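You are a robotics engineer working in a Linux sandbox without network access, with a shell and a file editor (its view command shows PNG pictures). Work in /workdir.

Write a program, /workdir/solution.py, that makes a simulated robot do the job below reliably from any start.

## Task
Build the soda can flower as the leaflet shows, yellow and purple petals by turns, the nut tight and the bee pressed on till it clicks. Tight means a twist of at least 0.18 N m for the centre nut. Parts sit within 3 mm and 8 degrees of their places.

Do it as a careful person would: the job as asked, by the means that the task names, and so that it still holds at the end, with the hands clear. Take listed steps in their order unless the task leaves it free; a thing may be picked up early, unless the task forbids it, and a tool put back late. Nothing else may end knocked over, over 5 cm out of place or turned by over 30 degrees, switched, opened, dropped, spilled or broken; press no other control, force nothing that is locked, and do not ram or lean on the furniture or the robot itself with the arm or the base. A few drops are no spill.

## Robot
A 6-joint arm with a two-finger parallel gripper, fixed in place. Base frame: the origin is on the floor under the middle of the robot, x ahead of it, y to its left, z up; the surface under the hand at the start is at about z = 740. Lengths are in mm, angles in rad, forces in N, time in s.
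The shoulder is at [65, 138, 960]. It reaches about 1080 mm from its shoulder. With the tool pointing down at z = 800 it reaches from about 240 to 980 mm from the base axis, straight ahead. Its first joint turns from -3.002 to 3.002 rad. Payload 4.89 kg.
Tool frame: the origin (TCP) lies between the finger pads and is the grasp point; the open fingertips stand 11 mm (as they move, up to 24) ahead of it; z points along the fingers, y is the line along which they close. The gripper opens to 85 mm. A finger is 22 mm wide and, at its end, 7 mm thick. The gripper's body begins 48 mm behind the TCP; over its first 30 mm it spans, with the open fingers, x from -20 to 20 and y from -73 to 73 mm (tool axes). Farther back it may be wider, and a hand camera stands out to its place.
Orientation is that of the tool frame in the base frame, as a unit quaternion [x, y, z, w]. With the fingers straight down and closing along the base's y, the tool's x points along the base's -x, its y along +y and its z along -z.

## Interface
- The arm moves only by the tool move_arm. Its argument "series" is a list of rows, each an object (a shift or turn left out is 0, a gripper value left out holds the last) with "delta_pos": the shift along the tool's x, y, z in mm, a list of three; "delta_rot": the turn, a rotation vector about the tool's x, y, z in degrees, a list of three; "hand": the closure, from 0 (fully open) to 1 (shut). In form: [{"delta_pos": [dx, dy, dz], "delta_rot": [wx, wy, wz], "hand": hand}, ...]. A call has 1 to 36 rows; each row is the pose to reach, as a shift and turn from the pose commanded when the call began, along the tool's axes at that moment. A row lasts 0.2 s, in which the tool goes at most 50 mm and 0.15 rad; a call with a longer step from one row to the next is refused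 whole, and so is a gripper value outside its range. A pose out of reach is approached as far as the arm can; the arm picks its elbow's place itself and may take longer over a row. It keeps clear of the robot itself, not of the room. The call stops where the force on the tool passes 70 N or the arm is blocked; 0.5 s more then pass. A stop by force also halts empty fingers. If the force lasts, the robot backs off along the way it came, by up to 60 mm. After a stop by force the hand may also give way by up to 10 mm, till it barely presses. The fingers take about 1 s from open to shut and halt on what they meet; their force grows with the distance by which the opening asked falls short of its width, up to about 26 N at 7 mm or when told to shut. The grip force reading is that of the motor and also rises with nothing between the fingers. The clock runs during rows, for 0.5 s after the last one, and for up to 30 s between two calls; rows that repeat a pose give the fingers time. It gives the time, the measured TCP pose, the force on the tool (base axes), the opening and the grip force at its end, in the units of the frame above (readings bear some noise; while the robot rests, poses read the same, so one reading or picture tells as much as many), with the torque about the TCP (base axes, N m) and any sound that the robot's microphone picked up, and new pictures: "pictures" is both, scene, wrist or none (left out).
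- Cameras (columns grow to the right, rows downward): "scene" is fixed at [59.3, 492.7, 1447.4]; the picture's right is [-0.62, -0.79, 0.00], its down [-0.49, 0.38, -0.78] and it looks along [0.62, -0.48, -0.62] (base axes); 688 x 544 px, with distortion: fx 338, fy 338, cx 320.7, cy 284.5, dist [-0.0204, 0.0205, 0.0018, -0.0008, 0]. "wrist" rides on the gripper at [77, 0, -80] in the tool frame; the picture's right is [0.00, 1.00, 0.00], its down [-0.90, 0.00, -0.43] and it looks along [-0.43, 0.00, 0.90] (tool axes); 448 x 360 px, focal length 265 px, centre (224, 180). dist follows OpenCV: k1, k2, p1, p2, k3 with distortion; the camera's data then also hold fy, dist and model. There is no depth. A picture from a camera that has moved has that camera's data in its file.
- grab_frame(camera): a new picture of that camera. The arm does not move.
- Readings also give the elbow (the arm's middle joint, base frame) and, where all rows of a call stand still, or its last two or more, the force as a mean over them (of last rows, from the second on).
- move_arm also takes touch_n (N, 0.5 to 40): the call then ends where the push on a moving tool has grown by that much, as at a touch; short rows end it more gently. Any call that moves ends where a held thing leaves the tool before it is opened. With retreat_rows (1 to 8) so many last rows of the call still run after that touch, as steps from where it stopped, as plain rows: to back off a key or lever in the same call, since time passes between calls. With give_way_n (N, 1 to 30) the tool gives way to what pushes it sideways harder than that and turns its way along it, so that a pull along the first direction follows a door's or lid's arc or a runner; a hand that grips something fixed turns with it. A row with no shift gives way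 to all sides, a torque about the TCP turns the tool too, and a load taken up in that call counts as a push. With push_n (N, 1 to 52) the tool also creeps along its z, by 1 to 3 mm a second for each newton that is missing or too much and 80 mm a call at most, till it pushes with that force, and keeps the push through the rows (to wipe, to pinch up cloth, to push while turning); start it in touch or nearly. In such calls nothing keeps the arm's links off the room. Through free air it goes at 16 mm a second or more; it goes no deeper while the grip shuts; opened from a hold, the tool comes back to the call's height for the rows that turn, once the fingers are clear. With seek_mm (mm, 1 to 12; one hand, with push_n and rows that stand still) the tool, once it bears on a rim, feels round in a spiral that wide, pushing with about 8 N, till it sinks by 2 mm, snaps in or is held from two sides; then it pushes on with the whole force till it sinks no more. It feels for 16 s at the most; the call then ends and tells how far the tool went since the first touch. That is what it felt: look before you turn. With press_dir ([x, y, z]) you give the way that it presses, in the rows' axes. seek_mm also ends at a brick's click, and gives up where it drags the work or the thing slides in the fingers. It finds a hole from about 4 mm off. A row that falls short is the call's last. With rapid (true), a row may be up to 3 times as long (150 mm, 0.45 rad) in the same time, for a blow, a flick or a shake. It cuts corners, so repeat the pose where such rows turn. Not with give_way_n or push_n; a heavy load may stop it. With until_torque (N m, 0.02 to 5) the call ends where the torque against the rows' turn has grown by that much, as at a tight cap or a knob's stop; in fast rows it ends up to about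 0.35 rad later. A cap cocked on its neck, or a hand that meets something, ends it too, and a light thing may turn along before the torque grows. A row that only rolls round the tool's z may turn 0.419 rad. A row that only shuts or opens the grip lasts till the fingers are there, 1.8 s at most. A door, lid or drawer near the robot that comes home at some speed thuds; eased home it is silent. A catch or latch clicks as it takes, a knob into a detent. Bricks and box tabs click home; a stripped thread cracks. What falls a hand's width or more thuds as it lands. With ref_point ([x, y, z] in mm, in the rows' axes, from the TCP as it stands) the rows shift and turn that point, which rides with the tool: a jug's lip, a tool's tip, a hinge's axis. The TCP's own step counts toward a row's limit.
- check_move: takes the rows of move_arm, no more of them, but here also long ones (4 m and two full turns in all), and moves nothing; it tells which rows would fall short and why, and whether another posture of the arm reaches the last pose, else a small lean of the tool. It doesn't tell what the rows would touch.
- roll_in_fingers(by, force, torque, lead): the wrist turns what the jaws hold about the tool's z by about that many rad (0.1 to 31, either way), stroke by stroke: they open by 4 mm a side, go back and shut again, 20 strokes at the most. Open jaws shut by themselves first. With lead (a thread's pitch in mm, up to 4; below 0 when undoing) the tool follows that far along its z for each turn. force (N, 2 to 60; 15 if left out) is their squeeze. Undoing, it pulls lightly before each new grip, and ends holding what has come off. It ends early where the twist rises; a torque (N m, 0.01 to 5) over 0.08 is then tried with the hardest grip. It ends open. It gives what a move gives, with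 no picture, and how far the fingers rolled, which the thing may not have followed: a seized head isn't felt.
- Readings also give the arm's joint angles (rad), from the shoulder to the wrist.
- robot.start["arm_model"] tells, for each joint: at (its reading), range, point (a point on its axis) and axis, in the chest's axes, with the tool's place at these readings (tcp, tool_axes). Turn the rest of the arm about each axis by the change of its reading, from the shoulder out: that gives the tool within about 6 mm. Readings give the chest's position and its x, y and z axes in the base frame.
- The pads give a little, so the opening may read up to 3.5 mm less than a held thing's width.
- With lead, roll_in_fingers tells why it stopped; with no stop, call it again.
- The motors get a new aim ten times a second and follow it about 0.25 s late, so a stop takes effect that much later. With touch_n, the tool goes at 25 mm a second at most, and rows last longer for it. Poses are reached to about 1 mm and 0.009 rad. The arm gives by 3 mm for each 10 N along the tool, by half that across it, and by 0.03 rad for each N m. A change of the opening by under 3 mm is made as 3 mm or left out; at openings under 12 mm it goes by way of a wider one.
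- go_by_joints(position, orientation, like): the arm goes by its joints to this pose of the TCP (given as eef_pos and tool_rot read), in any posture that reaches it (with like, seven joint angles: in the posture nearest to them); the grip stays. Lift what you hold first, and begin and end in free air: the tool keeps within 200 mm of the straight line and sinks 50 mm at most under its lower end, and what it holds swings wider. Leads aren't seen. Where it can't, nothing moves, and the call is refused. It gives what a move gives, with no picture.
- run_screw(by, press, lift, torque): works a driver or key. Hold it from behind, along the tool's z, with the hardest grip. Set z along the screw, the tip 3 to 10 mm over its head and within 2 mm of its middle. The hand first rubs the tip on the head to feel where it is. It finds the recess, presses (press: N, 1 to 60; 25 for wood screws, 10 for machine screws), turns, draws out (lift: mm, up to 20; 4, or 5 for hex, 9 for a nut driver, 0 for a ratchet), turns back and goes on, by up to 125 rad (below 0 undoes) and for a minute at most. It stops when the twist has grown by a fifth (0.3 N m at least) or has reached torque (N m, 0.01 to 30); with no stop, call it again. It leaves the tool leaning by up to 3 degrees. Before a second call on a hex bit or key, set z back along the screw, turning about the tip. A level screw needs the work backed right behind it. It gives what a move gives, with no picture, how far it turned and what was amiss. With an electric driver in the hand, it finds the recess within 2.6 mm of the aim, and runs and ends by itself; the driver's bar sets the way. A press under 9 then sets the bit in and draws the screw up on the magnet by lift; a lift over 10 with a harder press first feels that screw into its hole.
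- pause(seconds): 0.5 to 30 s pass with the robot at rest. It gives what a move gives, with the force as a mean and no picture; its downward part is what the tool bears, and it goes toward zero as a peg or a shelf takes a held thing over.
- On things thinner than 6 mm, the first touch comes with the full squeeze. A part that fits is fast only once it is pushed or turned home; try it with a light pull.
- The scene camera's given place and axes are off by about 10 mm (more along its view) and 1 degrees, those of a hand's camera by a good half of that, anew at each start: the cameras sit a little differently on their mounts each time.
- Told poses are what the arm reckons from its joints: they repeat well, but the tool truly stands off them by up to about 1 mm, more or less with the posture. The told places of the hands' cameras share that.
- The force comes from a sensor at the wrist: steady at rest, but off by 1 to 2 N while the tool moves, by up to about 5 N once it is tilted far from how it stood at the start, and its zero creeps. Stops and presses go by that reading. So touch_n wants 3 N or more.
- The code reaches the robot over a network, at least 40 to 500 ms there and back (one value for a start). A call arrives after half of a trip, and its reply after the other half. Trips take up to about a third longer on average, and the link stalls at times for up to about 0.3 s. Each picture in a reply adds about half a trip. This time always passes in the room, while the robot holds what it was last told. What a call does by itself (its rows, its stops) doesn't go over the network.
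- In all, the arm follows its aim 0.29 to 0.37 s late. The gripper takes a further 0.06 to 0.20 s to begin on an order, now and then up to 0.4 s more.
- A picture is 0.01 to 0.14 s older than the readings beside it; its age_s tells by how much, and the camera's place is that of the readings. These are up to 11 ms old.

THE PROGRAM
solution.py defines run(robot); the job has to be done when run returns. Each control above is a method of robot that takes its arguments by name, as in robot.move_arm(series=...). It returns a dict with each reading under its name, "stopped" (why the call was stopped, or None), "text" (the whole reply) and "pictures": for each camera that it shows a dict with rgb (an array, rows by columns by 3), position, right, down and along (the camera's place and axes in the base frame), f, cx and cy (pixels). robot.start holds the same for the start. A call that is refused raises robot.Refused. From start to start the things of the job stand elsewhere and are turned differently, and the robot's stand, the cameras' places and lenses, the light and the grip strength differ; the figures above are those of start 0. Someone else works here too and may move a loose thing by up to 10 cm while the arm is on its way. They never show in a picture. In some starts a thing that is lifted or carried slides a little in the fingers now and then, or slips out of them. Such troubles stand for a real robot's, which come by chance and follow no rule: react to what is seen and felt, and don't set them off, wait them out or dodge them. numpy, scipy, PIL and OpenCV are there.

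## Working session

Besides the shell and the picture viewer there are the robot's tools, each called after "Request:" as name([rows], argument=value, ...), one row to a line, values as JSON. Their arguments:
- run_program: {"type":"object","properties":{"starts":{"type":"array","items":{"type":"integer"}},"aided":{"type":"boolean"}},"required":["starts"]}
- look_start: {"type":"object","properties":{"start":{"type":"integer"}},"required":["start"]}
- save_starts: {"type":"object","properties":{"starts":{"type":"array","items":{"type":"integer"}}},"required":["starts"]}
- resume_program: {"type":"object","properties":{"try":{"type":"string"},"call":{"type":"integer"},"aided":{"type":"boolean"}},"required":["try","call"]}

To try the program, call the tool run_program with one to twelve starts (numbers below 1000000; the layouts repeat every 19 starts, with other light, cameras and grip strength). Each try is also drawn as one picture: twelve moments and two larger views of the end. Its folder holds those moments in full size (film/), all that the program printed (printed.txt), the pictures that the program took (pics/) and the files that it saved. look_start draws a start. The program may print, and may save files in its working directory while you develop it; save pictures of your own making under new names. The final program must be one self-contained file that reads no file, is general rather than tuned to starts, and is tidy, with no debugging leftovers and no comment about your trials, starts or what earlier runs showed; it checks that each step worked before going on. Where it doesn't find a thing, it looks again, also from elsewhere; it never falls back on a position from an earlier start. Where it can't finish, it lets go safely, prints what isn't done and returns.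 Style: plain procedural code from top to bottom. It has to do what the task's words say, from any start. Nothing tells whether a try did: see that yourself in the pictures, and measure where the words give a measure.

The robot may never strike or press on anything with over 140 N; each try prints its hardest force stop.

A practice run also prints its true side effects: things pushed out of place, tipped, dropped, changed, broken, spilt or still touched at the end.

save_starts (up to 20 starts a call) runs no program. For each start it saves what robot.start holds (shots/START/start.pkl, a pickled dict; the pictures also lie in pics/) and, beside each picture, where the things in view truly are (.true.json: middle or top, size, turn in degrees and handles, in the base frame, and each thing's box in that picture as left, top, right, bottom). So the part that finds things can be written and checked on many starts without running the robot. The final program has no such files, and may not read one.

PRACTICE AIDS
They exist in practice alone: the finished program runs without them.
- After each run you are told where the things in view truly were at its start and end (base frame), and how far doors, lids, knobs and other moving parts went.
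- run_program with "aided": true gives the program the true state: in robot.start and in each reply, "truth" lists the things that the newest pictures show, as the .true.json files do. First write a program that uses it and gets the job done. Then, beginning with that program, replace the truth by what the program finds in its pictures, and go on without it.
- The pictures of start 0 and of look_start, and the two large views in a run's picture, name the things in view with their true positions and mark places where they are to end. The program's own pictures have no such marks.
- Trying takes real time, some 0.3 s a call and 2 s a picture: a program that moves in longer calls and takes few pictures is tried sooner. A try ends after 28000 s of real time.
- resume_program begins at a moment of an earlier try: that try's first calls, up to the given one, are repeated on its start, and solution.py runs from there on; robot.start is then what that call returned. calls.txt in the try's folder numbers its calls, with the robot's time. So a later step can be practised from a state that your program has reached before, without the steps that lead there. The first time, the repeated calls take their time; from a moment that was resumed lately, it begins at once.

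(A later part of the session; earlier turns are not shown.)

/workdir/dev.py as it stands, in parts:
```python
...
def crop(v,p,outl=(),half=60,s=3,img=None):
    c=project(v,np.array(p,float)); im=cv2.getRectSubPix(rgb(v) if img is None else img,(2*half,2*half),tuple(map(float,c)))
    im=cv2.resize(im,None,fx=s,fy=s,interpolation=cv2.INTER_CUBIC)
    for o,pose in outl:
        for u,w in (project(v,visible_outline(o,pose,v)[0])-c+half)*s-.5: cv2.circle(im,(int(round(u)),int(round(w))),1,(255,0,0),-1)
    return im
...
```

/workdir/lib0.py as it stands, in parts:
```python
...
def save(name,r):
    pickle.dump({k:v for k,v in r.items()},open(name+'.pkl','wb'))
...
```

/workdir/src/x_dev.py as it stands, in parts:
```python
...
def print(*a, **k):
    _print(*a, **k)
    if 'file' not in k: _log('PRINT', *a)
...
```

Request:
run_program(starts=[124,125,126,127,128,129,130,131,132,133,134,135])

```text
start 124: the program ran to its end; ended at 2568 s after 1066 calls; force stops 0; side effects: none; picture: runs/079_start124/film.png
truly, at the start (base frame, mm): stem stand middle [855.0, -119.0, 837.0], turned 174.0 degrees; bamboo spacer middle [763.0, 23.0, 748.0], turned -35.0 degrees; collar with leaves middle [708.0, -49.0, 747.0], turned 93.0 degrees; bamboo spacer middle [707.0, -515.0, 748.0], turned -165.0 degrees; collar with leaves middle [903.0, -406.0, 747.0], turned -92.0 degrees; bamboo spacer middle [498.0, -480.0, 748.0], turned 149.0 degrees; five-pointed calyx middle [711.0, -201.0, 748.0], turned -19.0 degrees; slotted hub middle [701.0, -329.0, 753.0], turned -102.0 degrees; can bottom dome middle [776.0, -571.0, 748.0], turned 11.0 degrees; yellow petal middle [704.0, 227.0, 761.0], turned 2.0 degrees; yellow petal middle [706.0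, 185.0, 761.0], turned 2.0 degrees; yellow petal middle [573.0, 174.0, 743.0], turned 56.0 degrees; yellow petal middle [708.0, 101.0, 761.0], turned 2.0 degrees; yellow petal middle [587.0, -11.0, 743.0], turned 126.0 degrees; purple petal middle [876.0, 233.0, 761.0], turned -20.0 degrees; purple petal middle [862.0, 193.0, 761.0], turned -20.0 degrees
truly, at the end (base frame, mm): stem stand middle [855.0, -119.0, 837.0], turned 174.0 degrees; collar with leaves middle [855.0, -119.0, 815.0], turned 179.0 degrees; collar with leaves middle [854.0, -119.0, 843.0], turned -1.0 degrees; slotted hub middle [855.0, -119.0, 893.0], turned -107.0 degrees; can bottom dome middle [854.0, -119.0, 902.0], turned 36.0 degrees; yellow petal middle [930.0, -118.0, 896.0], turned 1.0 degrees; yellow petal middle [794.0, -164.0, 894.0], turned -143.0 degrees; yellow petal middle [792.0, -75.0, 894.0], turned 145.0 degrees; yellow petal middle [879.0, -190.0, 896.0], turned -71.0 degrees; yellow petal middle [877.0, -46.0, 894.0], turned 73.0 degrees; purple petal middle [832.0, -191.0, 896.0], turned -107.0 degrees; purple petal middle [915.0, -74.0, 896.0], turned 37.0 degrees; purple petal middle [779.0, -120.0, 894.0], turned -179.0 degrees; purple petal middle [916.0, -162.0, 896.0], turned -35.0 degrees; purple petal middle [830.0, -47.0, 894.0], turned 109.0 degrees; centre nut middle [855.0, -119.0, 915.0], turned 70.0 degrees
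Setback: the yellow petal did not go into its slot
Setback: no yellow is in sight
Setback: no yellow is in sight
Setback: the bee is not where it was
The flower is built.

start 125: the program ran to its end; ended at 1485 s after 683 calls; force stops 0; side effects: none; picture: runs/079_start125/film.png
truly, at the start (base frame, mm): stem stand middle [476.0, -98.0, 837.0], turned -86.0 degrees; bamboo spacer middle [523.0, -305.0, 748.0], turned 121.0 degrees; collar with leaves middle [751.0, -436.0, 747.0], turned 118.0 degrees; bamboo spacer middle [504.0, -420.0, 748.0], turned 87.0 degrees; collar with leaves middle [669.0, -110.0, 747.0], turned 94.0 degrees; bamboo spacer middle [603.0, -252.0, 748.0], turned -10.0 degrees; five-pointed calyx middle [707.0, -564.0, 748.0], turned -95.0 degrees; slotted hub middle [374.0, -452.0, 753.0], turned -83.0 degrees; can bottom dome middle [718.0, -254.0, 748.0], turned 142.0 degrees; yellow petal middle [529.0, 250.0, 743.0], turned -170.0 degrees; yellow petal middle [580.0, 140.0, 761.0], turned -15.0 degrees; yellow petal middle [569.0, 100.0, 761.0], turned -15.0 degrees; yellow petal middle [371.0, 145.0, 743.0], turned 51.0 degrees; yellow petal middle [546.0, 19.0, 761.0], turned -15.0 degrees; purple petal middle [690.0, 266.0, 754.0], turned 180.0 degrees; purple petal middle [706.0, 203.0, 761.0], turned 6.0 degrees
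truly, at the end (base frame, mm): stem stand middle [476.0, -98.0, 837.0], turned -91.0 degrees; bamboo spacer middle [475.0, -98.0, 828.0], turned 121.0 degrees; collar with leaves middle [475.0, -98.0, 843.0], turned 162.0 degrees; collar with leaves middle [475.0, -99.0, 815.0], turned 166.0 degrees; bamboo spacer middle [475.0, -98.0, 800.0], turned 8.0 degrees; slotted hub middle [476.0, -98.0, 893.0], turned -55.0 degrees; can bottom dome middle [476.0, -98.0, 902.0], turned 135.0 degrees; yellow petal middle [403.0, -120.0, 894.0], turned -163.0 degrees; yellow petal middle [475.0, -173.0, 896.0], turned -91.0 degrees; yellow petal middle [432.0, -36.0, 896.0], turned 125.0 degrees; yellow petal middle [521.0, -37.0, 894.0], turned 53.0 degrees; yellow petal middle [547.0, -122.0, 896.0], turned -19.0 degrees; purple petal middle [476.0, -23.0, 896.0], turned 89.0 degrees; purple petal middle [431.0, -159.0, 896.0], turned -127.0 degrees; purple petal middle [520.0, -160.0, 895.0], turned -55.0 degrees; purple petal middle [404.0, -74.0, 896.0], turned 161.0 degrees
The flower is built.

start 126: the program ran to its end; ended at 1634 s after 696 calls; force stops 0; side effects: none; picture: runs/079_start126/film.png
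truly, at the start (base frame, mm): stem stand middle [725.0, 14.0, 837.0], turned 23.0 degrees; bamboo spacer middle [645.0, -253.0, 748.0], turned -40.0 degrees; collar with leaves middle [776.0, -325.0, 747.0], turned 88.0 degrees; bamboo spacer middle [821.0, -152.0, 748.0], turned 17.0 degrees; collar with leaves middle [964.0, -187.0, 747.0], turned 65.0 degrees; bamboo spacer middle [554.0, -181.0, 748.0], turned -169.0 degrees; five-pointed calyx middle [473.0, -121.0, 748.0], turned -79.0 degrees; slotted hub middle [667.0, -162.0, 753.0], turned -175.0 degrees; can bottom dome middle [890.0, -345.0, 748.0], turned 157.0 degrees; yellow petal middle [647.0, 408.0, 761.0], turned -9.0 degrees; yellow petal middle [640.0, 367.0, 761.0], turned -9.0 degrees; yellow petal middle [633.0, 326.0, 761.0], turned -9.0 degrees; yellow petal middle [626.0, 284.0, 761.0], turned -9.0 degrees; yellow petal middle [507.0, 116.0, 743.0], turned 114.0 degrees; purple petal middle [795.0, 378.0, 761.0], turned 1.0 degrees; purple petal middle [796.0, 336.0, 761.0], turned 1.0 degrees
truly, at the end (base frame, mm): stem stand middle [725.0, 14.0, 837.0], turned 23.0 degrees; collar with leaves middle [725.0, 14.0, 815.0], turned -171.0 degrees; collar with leaves middle [724.0, 14.0, 843.0], turned 7.0 degrees; slotted hub middle [725.0, 14.0, 893.0], turned -175.0 degrees; can bottom dome middle [725.0, 13.0, 901.0], turned 178.0 degrees; yellow petal middle [660.0, 53.0, 894.0], turned 149.0 degrees; yellow petal middle [800.0, 21.0, 896.0], turned 5.0 degrees; yellow petal middle [669.0, -36.0, 896.0], turned -139.0 degrees; yellow petal middle [755.0, -55.0, 896.0], turned -67.0 degrees; yellow petal middle [742.0, 88.0, 894.0], turned 77.0 degrees; purple petal middle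 [709.0, -60.0, 896.0], turned -103.0 degrees; purple petal middle [782.0, 64.0, 896.0], turned 41.0 degrees; purple petal middle [650.0, 7.0, 896.0], turned -175.0 degrees; purple petal middle [790.0, -25.0, 896.0], turned -31.0 degrees; purple petal middle [695.0, 83.0, 894.0], turned 113.0 degrees; centre nut middle [725.0, 14.0, 915.0], turned -163.0 degrees
Setback: the purple slipped out of the fingers
The flower is built.

start 127: the program ran to its end; ended at 1436 s after 651 calls; force stops 0; side effects: none; picture: runs/079_start127/film.png
truly, at the start (base frame, mm): stem stand middle [593.0, -90.0, 837.0], turned -91.0 degrees; bamboo spacer middle [519.0, -244.0, 748.0], turned 126.0 degrees; collar with leaves middle [790.0, -408.0, 747.0], turned 34.0 degrees; bamboo spacer middle [735.0, -299.0, 748.0], turned -164.0 degrees; collar with leaves middle [725.0, -112.0, 747.0], turned 73.0 degrees; bamboo spacer middle [626.0, -188.0, 748.0], turned 58.0 degrees; five-pointed calyx middle [351.0, -252.0, 748.0], turned -98.0 degrees; slotted hub middle [609.0, -270.0, 753.0], turned -90.0 degrees; can bottom dome middle [570.0, -398.0, 748.0], turned -125.0 degrees; yellow petal middle [452.0, 268.0, 743.0], turned -115.0 degrees; yellow petal middle [564.0, 264.0, 761.0], turned 5.0 degrees; yellow petal middle [568.0, 222.0, 761.0], turned 5.0 degrees; yellow petal middle [571.0, 180.0, 761.0], turned 5.0 degrees; yellow petal middle [360.0, 7.0, 743.0], turned -14.0 degrees; purple petal middle [829.0, 294.0, 743.0], turned -4.0 degrees; purple petal middle [714.0, 194.0, 761.0], turned -13.0 degrees
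truly, at the end (base frame, mm): stem stand middle [593.0, -90.0, 837.0], turned -91.0 degrees; collar with leaves middle [592.0, -91.0, 843.0], turned -7.0 degrees; collar with leaves middle [592.0, -90.0, 815.0], turned 173.0 degrees; bamboo spacer middle [593.0, -90.0, 800.0], turned 82.0 degrees; slotted hub middle [593.0, -90.0, 893.0], turned -78.0 degrees; can bottom dome middle [593.0, -90.0, 902.0], turned -96.0 degrees; yellow petal middle [649.0, -141.0, 896.0], turned -42.0 degrees; yellow petal middle [577.0, -17.0, 896.0], turned 102.0 degrees; yellow petal middle [518.0, -83.0, 896.0], turned 174.0 degrees; yellow petal middle [562.0, -159.0, 896.0], turned -114.0 degrees; yellow petal middle [658.0, -53.0, 896.0], turned 30.0 degrees; purple petal middle [623.0, -21.0, 896.0], turned 66.0 degrees; purple petal middle [527.0, -128.0, 896.0], turned -150.0 degrees; purple petal middle [537.0, -40.0, 896.0], turned 138.0 degrees; purple petal middle [608.0, -165.0, 894.0], turned -78.0 degrees; purple petal middle [668.0, -98.0, 896.0], turned -6.0 degrees
The flower is built.

start 128: the program ran to its end; ended at 1898 s after 747 calls; force stops 0; side effects: none; picture: runs/079_start128/film.png
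truly, at the start (base frame, mm): stem stand middle [645.0, -33.0, 837.0], turned -100.0 degrees; bamboo spacer middle [531.0, -20.0, 748.0], turned 2.0 degrees; collar with leaves middle [739.0, -202.0, 747.0], turned -101.0 degrees; bamboo spacer middle [519.0, 76.0, 748.0], turned 90.0 degrees; collar with leaves middle [945.0, -281.0, 747.0], turned 129.0 degrees; bamboo spacer middle [667.0, -135.0, 748.0], turned 79.0 degrees; five-pointed calyx middle [714.0, -358.0, 748.0], turned 128.0 degrees; slotted hub middle [618.0, -219.0, 753.0], turned -177.0 degrees; can bottom dome middle [586.0, -387.0, 748.0], turned -149.0 degrees; yellow petal middle [588.0, 363.0, 754.0], turned -49.0 degrees; yellow petal middle [604.0, 297.0, 761.0], turned 0.0 degrees; yellow petal middle [423.0, 145.0, 743.0], turned 174.0 degrees; yellow petal middle [543.0, 185.0, 752.0], turned -28.0 degrees; yellow petal middle [634.0, 93.0, 743.0], turned -107.0 degrees; purple petal middle [729.0, 339.0, 761.0], turned 0.0 degrees; purple petal middle [729.0, 297.0, 761.0], turned 0.0 degrees
truly, at the end (base frame, mm): stem stand middle [645.0, -32.0, 837.0], turned -90.0 degrees; collar with leaves middle [644.0, -32.0, 815.0], turned 13.0 degrees; collar with leaves middle [644.0, -32.0, 843.0], turned -168.0 degrees; bamboo spacer middle [644.0, -32.0, 800.0], turned 96.0 degrees; slotted hub middle [645.0, -32.0, 893.0], turned -134.0 degrees; can bottom dome middle [644.0, -33.0, 902.0], turned -106.0 degrees; yellow petal middle [570.0, -45.0, 894.0], turned -170.0 degrees; yellow petal middle [634.0, -108.0, 894.0], turned -98.0 degrees; yellow petal middle [609.0, 35.0, 894.0], turned 118.0 degrees; yellow petal middle [713.0, -66.0, 894.0], turned -26.0 degrees; yellow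 petal middle [697.0, 22.0, 896.0], turned 46.0 degrees; purple petal middle [655.0, 43.0, 894.0], turned 82.0 degrees; purple petal middle [592.0, -87.0, 894.0], turned -134.0 degrees; purple petal middle [719.0, -20.0, 896.0], turned 10.0 degrees; purple petal middle [576.0, 1.0, 894.0], turned 154.0 degrees; purple petal middle [680.0, -99.0, 896.0], turned -62.0 degrees
Setback: no purple is in sight
The flower is built.

start 129: the program ran to its end; ended at 2297 s after 962 calls; force stops 0; side effects: none; picture: runs/079_start129/film.png
truly, at the start (base frame, mm): stem stand middle [769.0, -92.0, 837.0], turned 162.0 degrees; bamboo spacer middle [563.0, -534.0, 748.0], turned -121.0 degrees; collar with leaves middle [604.0, -272.0, 747.0], turned -85.0 degrees; bamboo spacer middle [654.0, -349.0, 748.0], turned 44.0 degrees; collar with leaves middle [813.0, -238.0, 747.0], turned 178.0 degrees; bamboo spacer middle [571.0, -64.0, 748.0], turned 6.0 degrees; five-pointed calyx middle [795.0, -489.0, 748.0], turned -149.0 degrees; slotted hub middle [742.0, -333.0, 753.0], turned -97.0 degrees; can bottom dome middle [410.0, -308.0, 748.0], turned 30.0 degrees; yellow petal middle [446.0, 119.0, 743.0], turned 18.0 degrees; yellow petal middle [654.0, 197.0, 761.0], turned 0.0 degrees; yellow petal middle [654.0, 155.0, 761.0], turned 0.0 degrees; yellow petal middle [654.0, 113.0, 761.0], turned 0.0 degrees; yellow petal middle [654.0, 71.0, 761.0], turned 0.0 degrees; purple petal middle [799.0, 224.0, 761.0], turned -13.0 degrees; purple petal middle [790.0, 183.0, 761.0], turned -13.0 degrees
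truly, at the end (base frame, mm): stem stand middle [769.0, -92.0, 837.0], turned 162.0 degrees; collar with leaves middle [768.0, -92.0, 842.0], turned 2.0 degrees; bamboo spacer middle [768.0, -93.0, 828.0], turned 51.0 degrees; collar with leaves middle [768.0, -93.0, 815.0], turned 178.0 degrees; bamboo spacer middle [768.0, -92.0, 800.0], turned -9.0 degrees; slotted hub middle [768.0, -92.0, 893.0], turned -93.0 degrees; can bottom dome middle [769.0, -92.0, 901.0], turned 70.0 degrees; yellow petal middle [720.0, -152.0, 894.0], turned -129.0 degrees; yellow petal middle [771.0, -17.0, 895.0], turned 87.0 degrees; yellow petal middle [810.0, -156.0, 894.0], turned -57.0 degrees; yellow petal middle [696.0, -66.0, 894.0], turned 159.0 degrees; yellow petal middle [841.0, -72.0, 894.0], turned 16.0 degrees; purple petal middle [765.0, -168.0, 895.0], turned -93.0 degrees; purple petal middle [695.0, -112.0, 896.0], turned -165.0 degrees; purple petal middle [726.0, -29.0, 896.0], turned 123.0 degrees; purple petal middle [838.0, -119.0, 895.0], turned -21.0 degrees
Setback: the purple petal did not go into its slot
The flower is built.

start 130: the program ran to its end; ended at 1803 s after 760 calls; force stops 0; side effects: none; picture: runs/079_start130/film.png
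truly, at the start (base frame, mm): stem stand middle [619.0, -228.0, 837.0], turned -86.0 degrees; bamboo spacer middle [468.0, -155.0, 748.0], turned 30.0 degrees; collar with leaves middle [924.0, -340.0, 747.0], turned -113.0 degrees; bamboo spacer middle [697.0, -491.0, 748.0], turned 121.0 degrees; collar with leaves middle [769.0, -311.0, 747.0], turned -89.0 degrees; bamboo spacer middle [762.0, -210.0, 748.0], turned -1.0 degrees; five-pointed calyx middle [808.0, -503.0, 748.0], turned 121.0 degrees; slotted hub middle [664.0, -393.0, 753.0], turned 168.0 degrees; can bottom dome middle [521.0, -509.0, 748.0], turned 128.0 degrees; yellow petal middle [608.0, 189.0, 761.0], turned 0.0 degrees; yellow petal middle [607.0, 147.0, 761.0], turned 0.0 degrees; yellow petal middle [452.0, 149.0, 743.0], turned 59.0 degrees; yellow petal middle [607.0, 63.0, 761.0], turned 0.0 degrees; yellow petal middle [442.0, -7.0, 743.0], turned 151.0 degrees; purple petal middle [728.0, 156.0, 761.0], turned -1.0 degrees; purple petal middle [728.0, 114.0, 761.0], turned -1.0 degrees
truly, at the end (base frame, mm): stem stand middle [619.0, -228.0, 837.0], turned -86.0 degrees; bamboo spacer middle [619.0, -228.0, 828.0], turned 28.0 degrees; collar with leaves middle [619.0, -229.0, 843.0], turned 166.0 degrees; collar with leaves middle [619.0, -228.0, 815.0], turned -15.0 degrees; bamboo spacer middle [618.0, -228.0, 800.0], turned -14.0 degrees; slotted hub middle [619.0, -229.0, 893.0], turned 162.0 degrees; can bottom dome middle [619.0, -228.0, 902.0], turned 150.0 degrees; yellow petal middle [575.0, -289.0, 896.0], turned -126.0 degrees; yellow petal middle [663.0, -290.0, 896.0], turned -54.0 degrees; yellow petal middle [548.0, -205.0, 896.0], turned 162.0 degrees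; yellow petal middle [692.0, -205.0, 894.0], turned 18.0 degrees; yellow petal middle [620.0, -152.0, 894.0], turned 90.0 degrees; purple petal middle [547.0, -252.0, 894.0], turned -162.0 degrees; purple petal middle [691.0, -252.0, 896.0], turned -18.0 degrees; purple petal middle [575.0, -167.0, 896.0], turned 126.0 degrees; purple petal middle [619.0, -305.0, 894.0], turned -90.0 degrees
Setback: the bee is not where it was
The flower is built.

start 131: the program ran to its end; ended at 4696 s after 1640 calls; force stops 0; side effects: none; picture: runs/079_start131/film.png
truly, at the start (base frame, mm): stem stand middle [761.0, -118.0, 837.0], turned -96.0 degrees; bamboo spacer middle [564.0, -151.0, 748.0], turned 55.0 degrees; collar with leaves middle [848.0, -354.0, 747.0], turned -93.0 degrees; bamboo spacer middle [866.0, -251.0, 748.0], turned -101.0 degrees; collar with leaves middle [950.0, -380.0, 747.0], turned 13.0 degrees; bamboo spacer middle [562.0, -376.0, 748.0], turned 145.0 degrees; five-pointed calyx middle [558.0, -285.0, 748.0], turned 177.0 degrees; slotted hub middle [738.0, -313.0, 753.0], turned 77.0 degrees; can bottom dome middle [655.0, -483.0, 748.0], turned -72.0 degrees; yellow petal middle [704.0, 239.0, 761.0], turned 0.0 degrees; yellow petal middle [704.0, 197.0, 761.0], turned 0.0 degrees; yellow petal middle [475.0, 35.0, 743.0], turned 146.0 degrees; yellow petal middle [604.0, 57.0, 743.0], turned -174.0 degrees; yellow petal middle [720.0, 44.0, 752.0], turned 145.0 degrees; purple petal middle [839.0, 241.0, 761.0], turned -3.0 degrees; purple petal middle [837.0, 199.0, 761.0], turned -3.0 degrees
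truly, at the end (base frame, mm): stem stand middle [761.0, -117.0, 837.0], turned -97.0 degrees; collar with leaves middle [761.0, -118.0, 815.0], turned 1.0 degrees; collar with leaves middle [760.0, -118.0, 843.0], turned -1.0 degrees; slotted hub middle [761.0, -117.0, 893.0], turned 61.0 degrees; can bottom dome middle [761.0, -117.0, 902.0], turned -46.0 degrees; yellow petal middle [692.0, -149.0, 894.0], turned -155.0 degrees; yellow petal middle [835.0, -131.0, 894.0], turned -11.0 degrees; yellow petal middle [797.0, -51.0, 896.0], turned 61.0 degrees; yellow petal middle [769.0, -192.0, 894.0], turned -83.0 degrees; yellow petal middle [709.0, -61.0, 894.0], turned 133.0 degrees; purple petal middle [812.0, -172.0, 896.0], turned -47.0 degrees; purple petal middle [723.0, -183.0, 894.0], turned -119.0 degrees; purple petal middle [830.0, -85.0, 894.0], turned 25.0 degrees; purple petal middle [687.0, -102.0, 896.0], turned 169.0 degrees; purple petal middle [752.0, -42.0, 896.0], turned 97.0 degrees; centre nut middle [761.0, -117.0, 915.0], turned -137.0 degrees
Setback: the hub has slid in the fingers
Setback: no yellow is in sight
Setback: no yellow is in sight
Setback: the petal on edge slipped out of the fingers
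Setback: the nut has slid in the fingers
The flower is built.

start 132: the program ran to its end; ended at 1677 s after 685 calls; force stops 0; side effects: none; picture: runs/079_start132/film.png
truly, at the start (base frame, mm): stem stand middle [717.0, -10.0, 837.0], turned -90.0 degrees; bamboo spacer middle [737.0, -353.0, 748.0], turned -72.0 degrees; collar with leaves middle [727.0, -466.0, 747.0], turned 33.0 degrees; bamboo spacer middle [634.0, 103.0, 748.0], turned -46.0 degrees; collar with leaves middle [844.0, -161.0, 747.0], turned 74.0 degrees; bamboo spacer middle [786.0, -289.0, 748.0], turned -62.0 degrees; five-pointed calyx middle [952.0, -188.0, 748.0], turned 100.0 degrees; slotted hub middle [619.0, -331.0, 753.0], turned -105.0 degrees; can bottom dome middle [456.0, -61.0, 748.0], turned -125.0 degrees; yellow petal middle [593.0, 348.0, 752.0], turned -27.0 degrees; yellow petal middle [657.0, 292.0, 761.0], turned 3.0 degrees; yellow petal middle [659.0, 250.0, 761.0], turned 3.0 degrees; yellow petal middle [661.0, 208.0, 761.0], turned 3.0 degrees; yellow petal middle [558.0, 219.0, 743.0], turned 63.0 degrees; purple petal middle [783.0, 372.0, 754.0], turned 137.0 degrees; purple petal middle [799.0, 313.0, 761.0], turned 5.0 degrees
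truly, at the end (base frame, mm): stem stand middle [717.0, -10.0, 837.0], turned -90.0 degrees; collar with leaves middle [717.0, -9.0, 843.0], turned -177.0 degrees; bamboo spacer middle [716.0, -9.0, 800.0], turned -59.0 degrees; collar with leaves middle [717.0, -10.0, 815.0], turned -175.0 degrees; bamboo spacer middle [716.0, -9.0, 828.0], turned -57.0 degrees; slotted hub middle [717.0, -9.0, 893.0], turned -69.0 degrees; can bottom dome middle [717.0, -10.0, 901.0], turned -114.0 degrees; yellow petal middle [689.0, 61.0, 896.0], turned 111.0 degrees; yellow petal middle [780.0, -50.0, 896.0], turned -33.0 degrees; yellow petal middle [641.0, -13.0, 896.0], turned -177.0 degrees; yellow petal middle [697.0, -82.0, 896.0], turned -105.0 degrees; yellow petal middle [775.0, 38.0, 896.0], turned 39.0 degrees; purple petal middle [736.0, 64.0, 896.0], turned 75.0 degrees; purple petal middle [653.0, 32.0, 896.0], turned 147.0 degrees; purple petal middle [658.0, -57.0, 896.0], turned -141.0 degrees; purple petal middle [792.0, -5.0, 896.0], turned 3.0 degrees
The flower is built.

start 133: the program ran to its end; ended at 2920 s after 1204 calls; force stops 0; side effects: none; picture: runs/079_start133/film.png
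truly, at the start (base frame, mm): stem stand middle [643.0, -9.0, 837.0], turned 180.0 degrees; bamboo spacer middle [499.0, -87.0, 748.0], turned 174.0 degrees; collar with leaves middle [671.0, -194.0, 747.0], turned 175.0 degrees; bamboo spacer middle [620.0, -294.0, 748.0], turned -22.0 degrees; collar with leaves middle [786.0, -263.0, 747.0], turned -2.0 degrees; bamboo spacer middle [648.0, -128.0, 748.0], turned -71.0 degrees; five-pointed calyx middle [725.0, -428.0, 748.0], turned -70.0 degrees; slotted hub middle [498.0, -240.0, 753.0], turned -83.0 degrees; can bottom dome middle [487.0, -353.0, 748.0], turned 68.0 degrees; yellow petal middle [484.0, 286.0, 761.0], turned 16.0 degrees; yellow petal middle [495.0, 246.0, 761.0], turned 16.0 degrees; yellow petal middle [507.0, 206.0, 761.0], turned 16.0 degrees; yellow petal middle [518.0, 165.0, 761.0], turned 16.0 degrees; yellow petal middle [529.0, 125.0, 761.0], turned 16.0 degrees; purple petal middle [862.0, 261.0, 743.0], turned -27.0 degrees; purple petal middle [679.0, 247.0, 761.0], turned 0.0 degrees
truly, at the end (base frame, mm): stem stand middle [643.0, -9.0, 837.0], turned 180.0 degrees; collar with leaves middle [643.0, -8.0, 815.0], turned -174.0 degrees; collar with leaves middle [642.0, -9.0, 843.0], turned 3.0 degrees; bamboo spacer middle [643.0, -9.0, 800.0], turned -52.0 degrees; slotted hub middle [643.0, -9.0, 893.0], turned -57.0 degrees; can bottom dome middle [643.0, -9.0, 902.0], turned 105.0 degrees; yellow petal middle [639.0, -85.0, 894.0], turned -93.0 degrees; yellow petal middle [601.0, 54.0, 896.0], turned 123.0 degrees; yellow petal middle [714.0, -35.0, 894.0], turned -21.0 degrees; yellow petal middle [569.0, -30.0, 894.0], turned -165.0 degrees; yellow petal middle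 [689.0, 50.0, 896.0], turned 51.0 degrees; purple petal middle [646.0, 67.0, 894.0], turned 87.0 degrees; purple petal middle [571.0, 18.0, 894.0], turned 159.0 degrees; purple petal middle [684.0, -73.0, 894.0], turned -57.0 degrees; purple petal middle [716.0, 11.0, 894.0], turned 15.0 degrees; purple petal middle [595.0, -68.0, 894.0], turned -129.0 degrees
Setback: no yellow is in sight
Setback: the yellow petal did not go into its slot
Setback: the yellow is not where it was
The flower is built.

start 134: the program ran to its end; ended at 3544 s after 1315 calls; force stops 0; side effects: none; picture: runs/079_start134/film.png
truly, at the start (base frame, mm): stem stand middle [757.0, 24.0, 837.0], turned -44.0 degrees; bamboo spacer middle [787.0, -355.0, 748.0], turned -134.0 degrees; collar with leaves middle [830.0, -212.0, 747.0], turned -102.0 degrees; bamboo spacer middle [627.0, -75.0, 748.0], turned -7.0 degrees; collar with leaves middle [843.0, -377.0, 747.0], turned 82.0 degrees; bamboo spacer middle [520.0, -80.0, 748.0], turned 44.0 degrees; five-pointed calyx middle [992.0, -243.0, 748.0], turned 144.0 degrees; slotted hub middle [682.0, -197.0, 753.0], turned 86.0 degrees; can bottom dome middle [695.0, -339.0, 748.0], turned -79.0 degrees; yellow petal middle [640.0, 404.0, 754.0], turned -154.0 degrees; yellow petal middle [512.0, 327.0, 743.0], turned -158.0 degrees; yellow petal middle [654.0, 305.0, 761.0], turned 0.0 degrees; yellow petal middle [654.0, 263.0, 761.0], turned 0.0 degrees; yellow petal middle [542.0, 172.0, 743.0], turned 158.0 degrees; purple petal middle [812.0, 340.0, 761.0], turned -4.0 degrees; purple petal middle [809.0, 298.0, 761.0], turned -4.0 degrees
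truly, at the end (base frame, mm): stem stand middle [757.0, 24.0, 837.0], turned -45.0 degrees; collar with leaves middle [757.0, 24.0, 815.0], turned 8.0 degrees; bamboo spacer middle [756.0, 24.0, 800.0], turned 10.0 degrees; collar with leaves middle [757.0, 24.0, 843.0], turned -172.0 degrees; bamboo spacer middle [757.0, 24.0, 828.0], turned 89.0 degrees; slotted hub middle [756.0, 23.0, 893.0], turned 119.0 degrees; can bottom dome middle [756.0, 24.0, 901.0], turned -61.0 degrees; yellow petal middle [682.0, 9.0, 894.0], turned -169.0 degrees; yellow petal middle [809.0, 79.0, 894.0], turned 47.0 degrees; yellow petal middle [720.0, 90.0, 894.0], turned 119.0 degrees; yellow petal middle [825.0, -9.0, 896.0], turned -25.0 degrees; yellow petal middle [747.0, -51.0, 896.0], turned -97.0 degrees; purple petal middle [687.0, 55.0, 894.0], turned 156.0 degrees; purple petal middle [831.0, 38.0, 894.0], turned 11.0 degrees; purple petal middle [792.0, -43.0, 896.0], turned -61.0 degrees; purple petal middle [704.0, -32.0, 894.0], turned -134.0 degrees
Setback: the leaves is not where it was
Setback: the yellow slipped out of the fingers
Setback: no yellow is in sight
Setback: the petal on its side slipped out of the fingers
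Setback: no purple is in sight
The flower is built.

start 135: the program ran to its end; ended at 1666 s after 729 calls; force stops 0; side effects: none; picture: runs/079_start135/film.png
truly, at the start (base frame, mm): stem stand middle [771.0, -178.0, 837.0], turned -82.0 degrees; bamboo spacer middle [863.0, -433.0, 748.0], turned 68.0 degrees; collar with leaves middle [888.0, -79.0, 747.0], turned -99.0 degrees; bamboo spacer middle [838.0, -315.0, 748.0], turned -13.0 degrees; collar with leaves middle [912.0, -382.0, 747.0], turned -82.0 degrees; bamboo spacer middle [773.0, -316.0, 748.0], turned 135.0 degrees; five-pointed calyx middle [857.0, -570.0, 748.0], turned 60.0 degrees; slotted hub middle [746.0, -416.0, 753.0], turned -103.0 degrees; can bottom dome middle [549.0, -221.0, 748.0], turned 59.0 degrees; yellow petal middle [568.0, 217.0, 743.0], turned -178.0 degrees; yellow petal middle [704.0, 147.0, 761.0], turned 0.0 degrees; yellow petal middle [485.0, 71.0, 743.0], turned -166.0 degrees; yellow petal middle [704.0, 63.0, 761.0], turned 0.0 degrees; yellow petal middle [553.0, -103.0, 743.0], turned 179.0 degrees; purple petal middle [812.0, 219.0, 757.0], turned -25.0 degrees; purple petal middle [852.0, 168.0, 761.0], turned -1.0 degrees
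truly, at the end (base frame, mm): stem stand middle [771.0, -178.0, 837.0], turned -82.0 degrees; collar with leaves middle [770.0, -178.0, 815.0], turned -5.0 degrees; collar with leaves middle [771.0, -179.0, 843.0], turned -6.0 degrees; bamboo spacer middle [770.0, -179.0, 800.0], turned 110.0 degrees; slotted hub middle [771.0, -178.0, 893.0], turned -81.0 degrees; can bottom dome middle [770.0, -178.0, 901.0], turned 78.0 degrees; yellow petal middle [758.0, -103.0, 894.0], turned 99.0 degrees; yellow petal middle [825.0, -231.0, 896.0], turned -45.0 degrees; yellow petal middle [737.0, -246.0, 896.0], turned -117.0 degrees; yellow petal middle [839.0, -143.0, 894.0], turned 28.0 degrees; yellow petal middle [696.0, -167.0, 894.0], turned 171.0 degrees; purple petal middle [805.0, -111.0, 896.0], turned 63.0 degrees; purple petal middle [704.0, -213.0, 896.0], turned -152.0 degrees; purple petal middle [717.0, -126.0, 896.0], turned 135.0 degrees; purple petal middle [846.0, -189.0, 896.0], turned -9.0 degrees; purple petal middle [783.0, -253.0, 896.0], turned -81.0 degrees
Setback: the bee is not where it was
The flower is built.
```

```bash
cd /workdir && cmp solution.py solution_079.py && echo same && ls runs/079_start124 runs/079_start124/film && python - <<'E'
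from PIL import Image
im=Image.open('runs/079_start124/film.png'); print(im.size)
import glob
for f in sorted(glob.glob('runs/079_start124/film/*'))[-4:]:
    try: print(f, Image.open(f).size)
    except Exception as e: print(f,e)
E
for s in 124 125 126 127 128 129 130 131 132 133 134 135; do echo "== $s"; tail -3 runs/079_start$s/printed.txt; done
```

```text
same
runs/079_start124:
calls.txt
film
film.png
pics
printed.txt
solution.py

runs/079_start124/film:
00_0s.png
01_56s.png
02_139s.png
03_224s.png
04_356s.png
05_684s.png
06_844s.png
07_1153s.png
08_1418s.png
09_1743s.png
10_2419s.png
11_2568s.png
(1280, 1000)
runs/079_start124/film/08_1418s.png (640, 400)
runs/079_start124/film/09_1743s.png (640, 400)
runs/079_start124/film/10_2419s.png (640, 400)
runs/079_start124/film/11_2568s.png (640, 400)
== 124
Setback: no yellow is in sight
Setback: the bee is not where it was
The flower is built.
== 125
The flower is built.
== 126
Setback: the purple slipped out of the fingers
The flower is built.
== 127
The flower is built.
== 128
Setback: no purple is in sight
The flower is built.
== 129
Setback: the purple petal did not go into its slot
The flower is built.
== 130
Setback: the bee is not where it was
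The flower is built.
== 131
Setback: the petal on edge slipped out of the fingers
Setback: the nut has slid in the fingers
The flower is built.
== 132
The flower is built.
== 133
Setback: the yellow petal did not go into its slot
Setback: the yellow is not where it was
The flower is built.
== 134
Setback: the petal on its side slipped out of the fingers
Setback: no purple is in sight
The flower is built.
== 135
Setback: the bee is not where it was
The flower is built.
```

View /workdir/runs/079_start131/film.png

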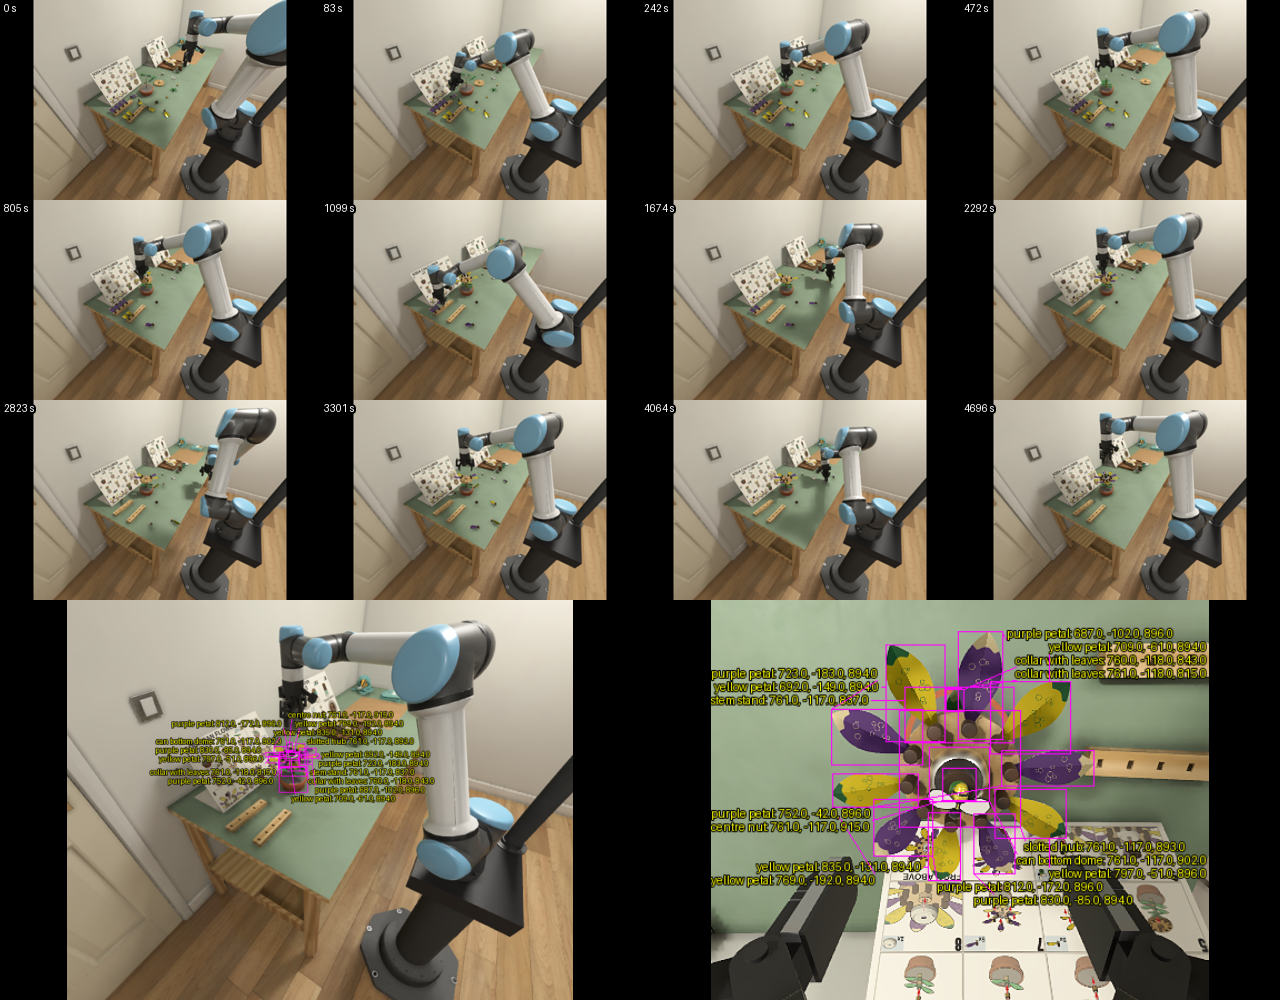

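```bash
cd /workdir && python - <<'E'
from PIL import Image, ImageDraw
import glob,os
ims=[]
for s in range(124,136):
    im=Image.open(f'runs/079_start{s}/film.png').crop((810,610,1130,930)).convert('RGB')
    ImageDraw.Draw(im).text((4,4),str(s),fill=(255,0,0))
    ims.append(im)
W=Image.new('RGB',(320*4,320*3))
for i,im in enumerate(ims): W.paste(im,(320*(i%4),320*(i//4)))
W.save('v/a.png')
ims=[]
for s in range(124,136):
    fs=sorted(glob.glob(f'runs/079_start{s}/pics/*wrist.png'), key=lambda f:int(os.path.basename(f).split('_')[0]))
    print(s,len(fs),fs[-1])
    im=Image.open(fs[-1]).convert('RGB')
    ImageDraw.Draw(im).text((4,4),str(s),fill=(255,0,0))
    ims.append(im)
W=Image.new('RGB',(448*4,360*3))
for i,im in enumerate(ims): W.paste(im,(448*(i%4),360*(i//4)))
W.save('v/b.png')
E
for s in 124 125 126 127 128 129 130 131 132 133 134 135; do echo "== $s"; tail -6 runs/079_start$s/calls.txt | cut -c1-220; done
```

```text
124 495 runs/079_start124/pics/1137_wrist.png
125 269 runs/079_start125/pics/740_wrist.png
126 268 runs/079_start126/pics/758_wrist.png
127 251 runs/079_start127/pics/711_wrist.png
128 290 runs/079_start128/pics/806_wrist.png
129 421 runs/079_start129/pics/1030_wrist.png
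130 310 runs/079_start130/pics/822_wrist.png
131 784 runs/079_start131/pics/1721_wrist.png
132 259 runs/079_start132/pics/744_wrist.png
133 527 runs/079_start133/pics/1276_wrist.png
134 629 runs/079_start134/pics/1392_wrist.png
135 301 runs/079_start135/pics/791_wrist.png
== 124
1061 2553.4 s move_arm
1062 2554.7 s move_arm
1063 2557.6 s move_arm
1064 2562.2 s move_arm
1065 2566.3 s move_arm
1066 2567.7 s move_arm
== 125
678 1471.6 s move_arm
679 1473.3 s move_arm
680 1476.6 s move_arm
681 1480.3 s move_arm
682 1483.8 s move_arm
683 1485.1 s move_arm
== 126
691 1619.1 s move_arm
692 1621.0 s move_arm
693 1624.7 s move_arm
694 1628.9 s move_arm
695 1632.7 s move_arm
696 1634.2 s move_arm
== 127
646 1422.6 s move_arm
647 1423.7 s move_arm
648 1426.5 s move_arm
649 1431.0 s move_arm
650 1434.5 s move_arm
651 1435.8 s move_arm
== 128
742 1883.3 s move_arm
743 1884.7 s move_arm
744 1887.8 s move_arm
745 1892.6 s move_arm
746 1896.5 s move_arm
747 1898.0 s move_arm
== 129
957 2282.6 s move_arm
958 2283.9 s move_arm
959 2286.9 s move_arm
960 2291.5 s move_arm
961 2295.2 s move_arm
962 2296.6 s move_arm
== 130
755 1788.4 s move_arm
756 1789.7 s move_arm
757 1792.8 s move_arm
758 1797.5 s move_arm
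759 1801.0 s move_arm
760 1802.5 s move_arm
== 131
1635 4680.3 s move_arm
1636 4681.8 s move_arm
1637 4685.2 s move_arm
1638 4690.2 s move_arm
1639 4694.3 s move_arm
1640 4696.0 s move_arm
== 132
680 1662.5 s move_arm
681 1663.8 s move_arm
682 1666.8 s move_arm
683 1671.5 s move_arm
684 1675.6 s move_arm
685 1677.2 s move_arm
== 133
1199 2906.6 s move_arm
1200 2907.8 s move_arm
1201 2910.8 s move_arm
1202 2915.3 s move_arm
1203 2919.0 s move_arm
1204 2920.4 s move_arm
== 134
1310 3527.1 s move_arm
1311 3529.3 s move_arm
1312 3533.3 s move_arm
1313 3537.6 s move_arm
1314 3541.9 s move_arm
1315 3543.7 s move_arm
== 135
724 1652.8 s move_arm
725 1654.0 s move_arm
726 1656.9 s move_arm
727 1661.1 s move_arm
728 1664.8 s move_arm
729 1666.2 s move_arm
```

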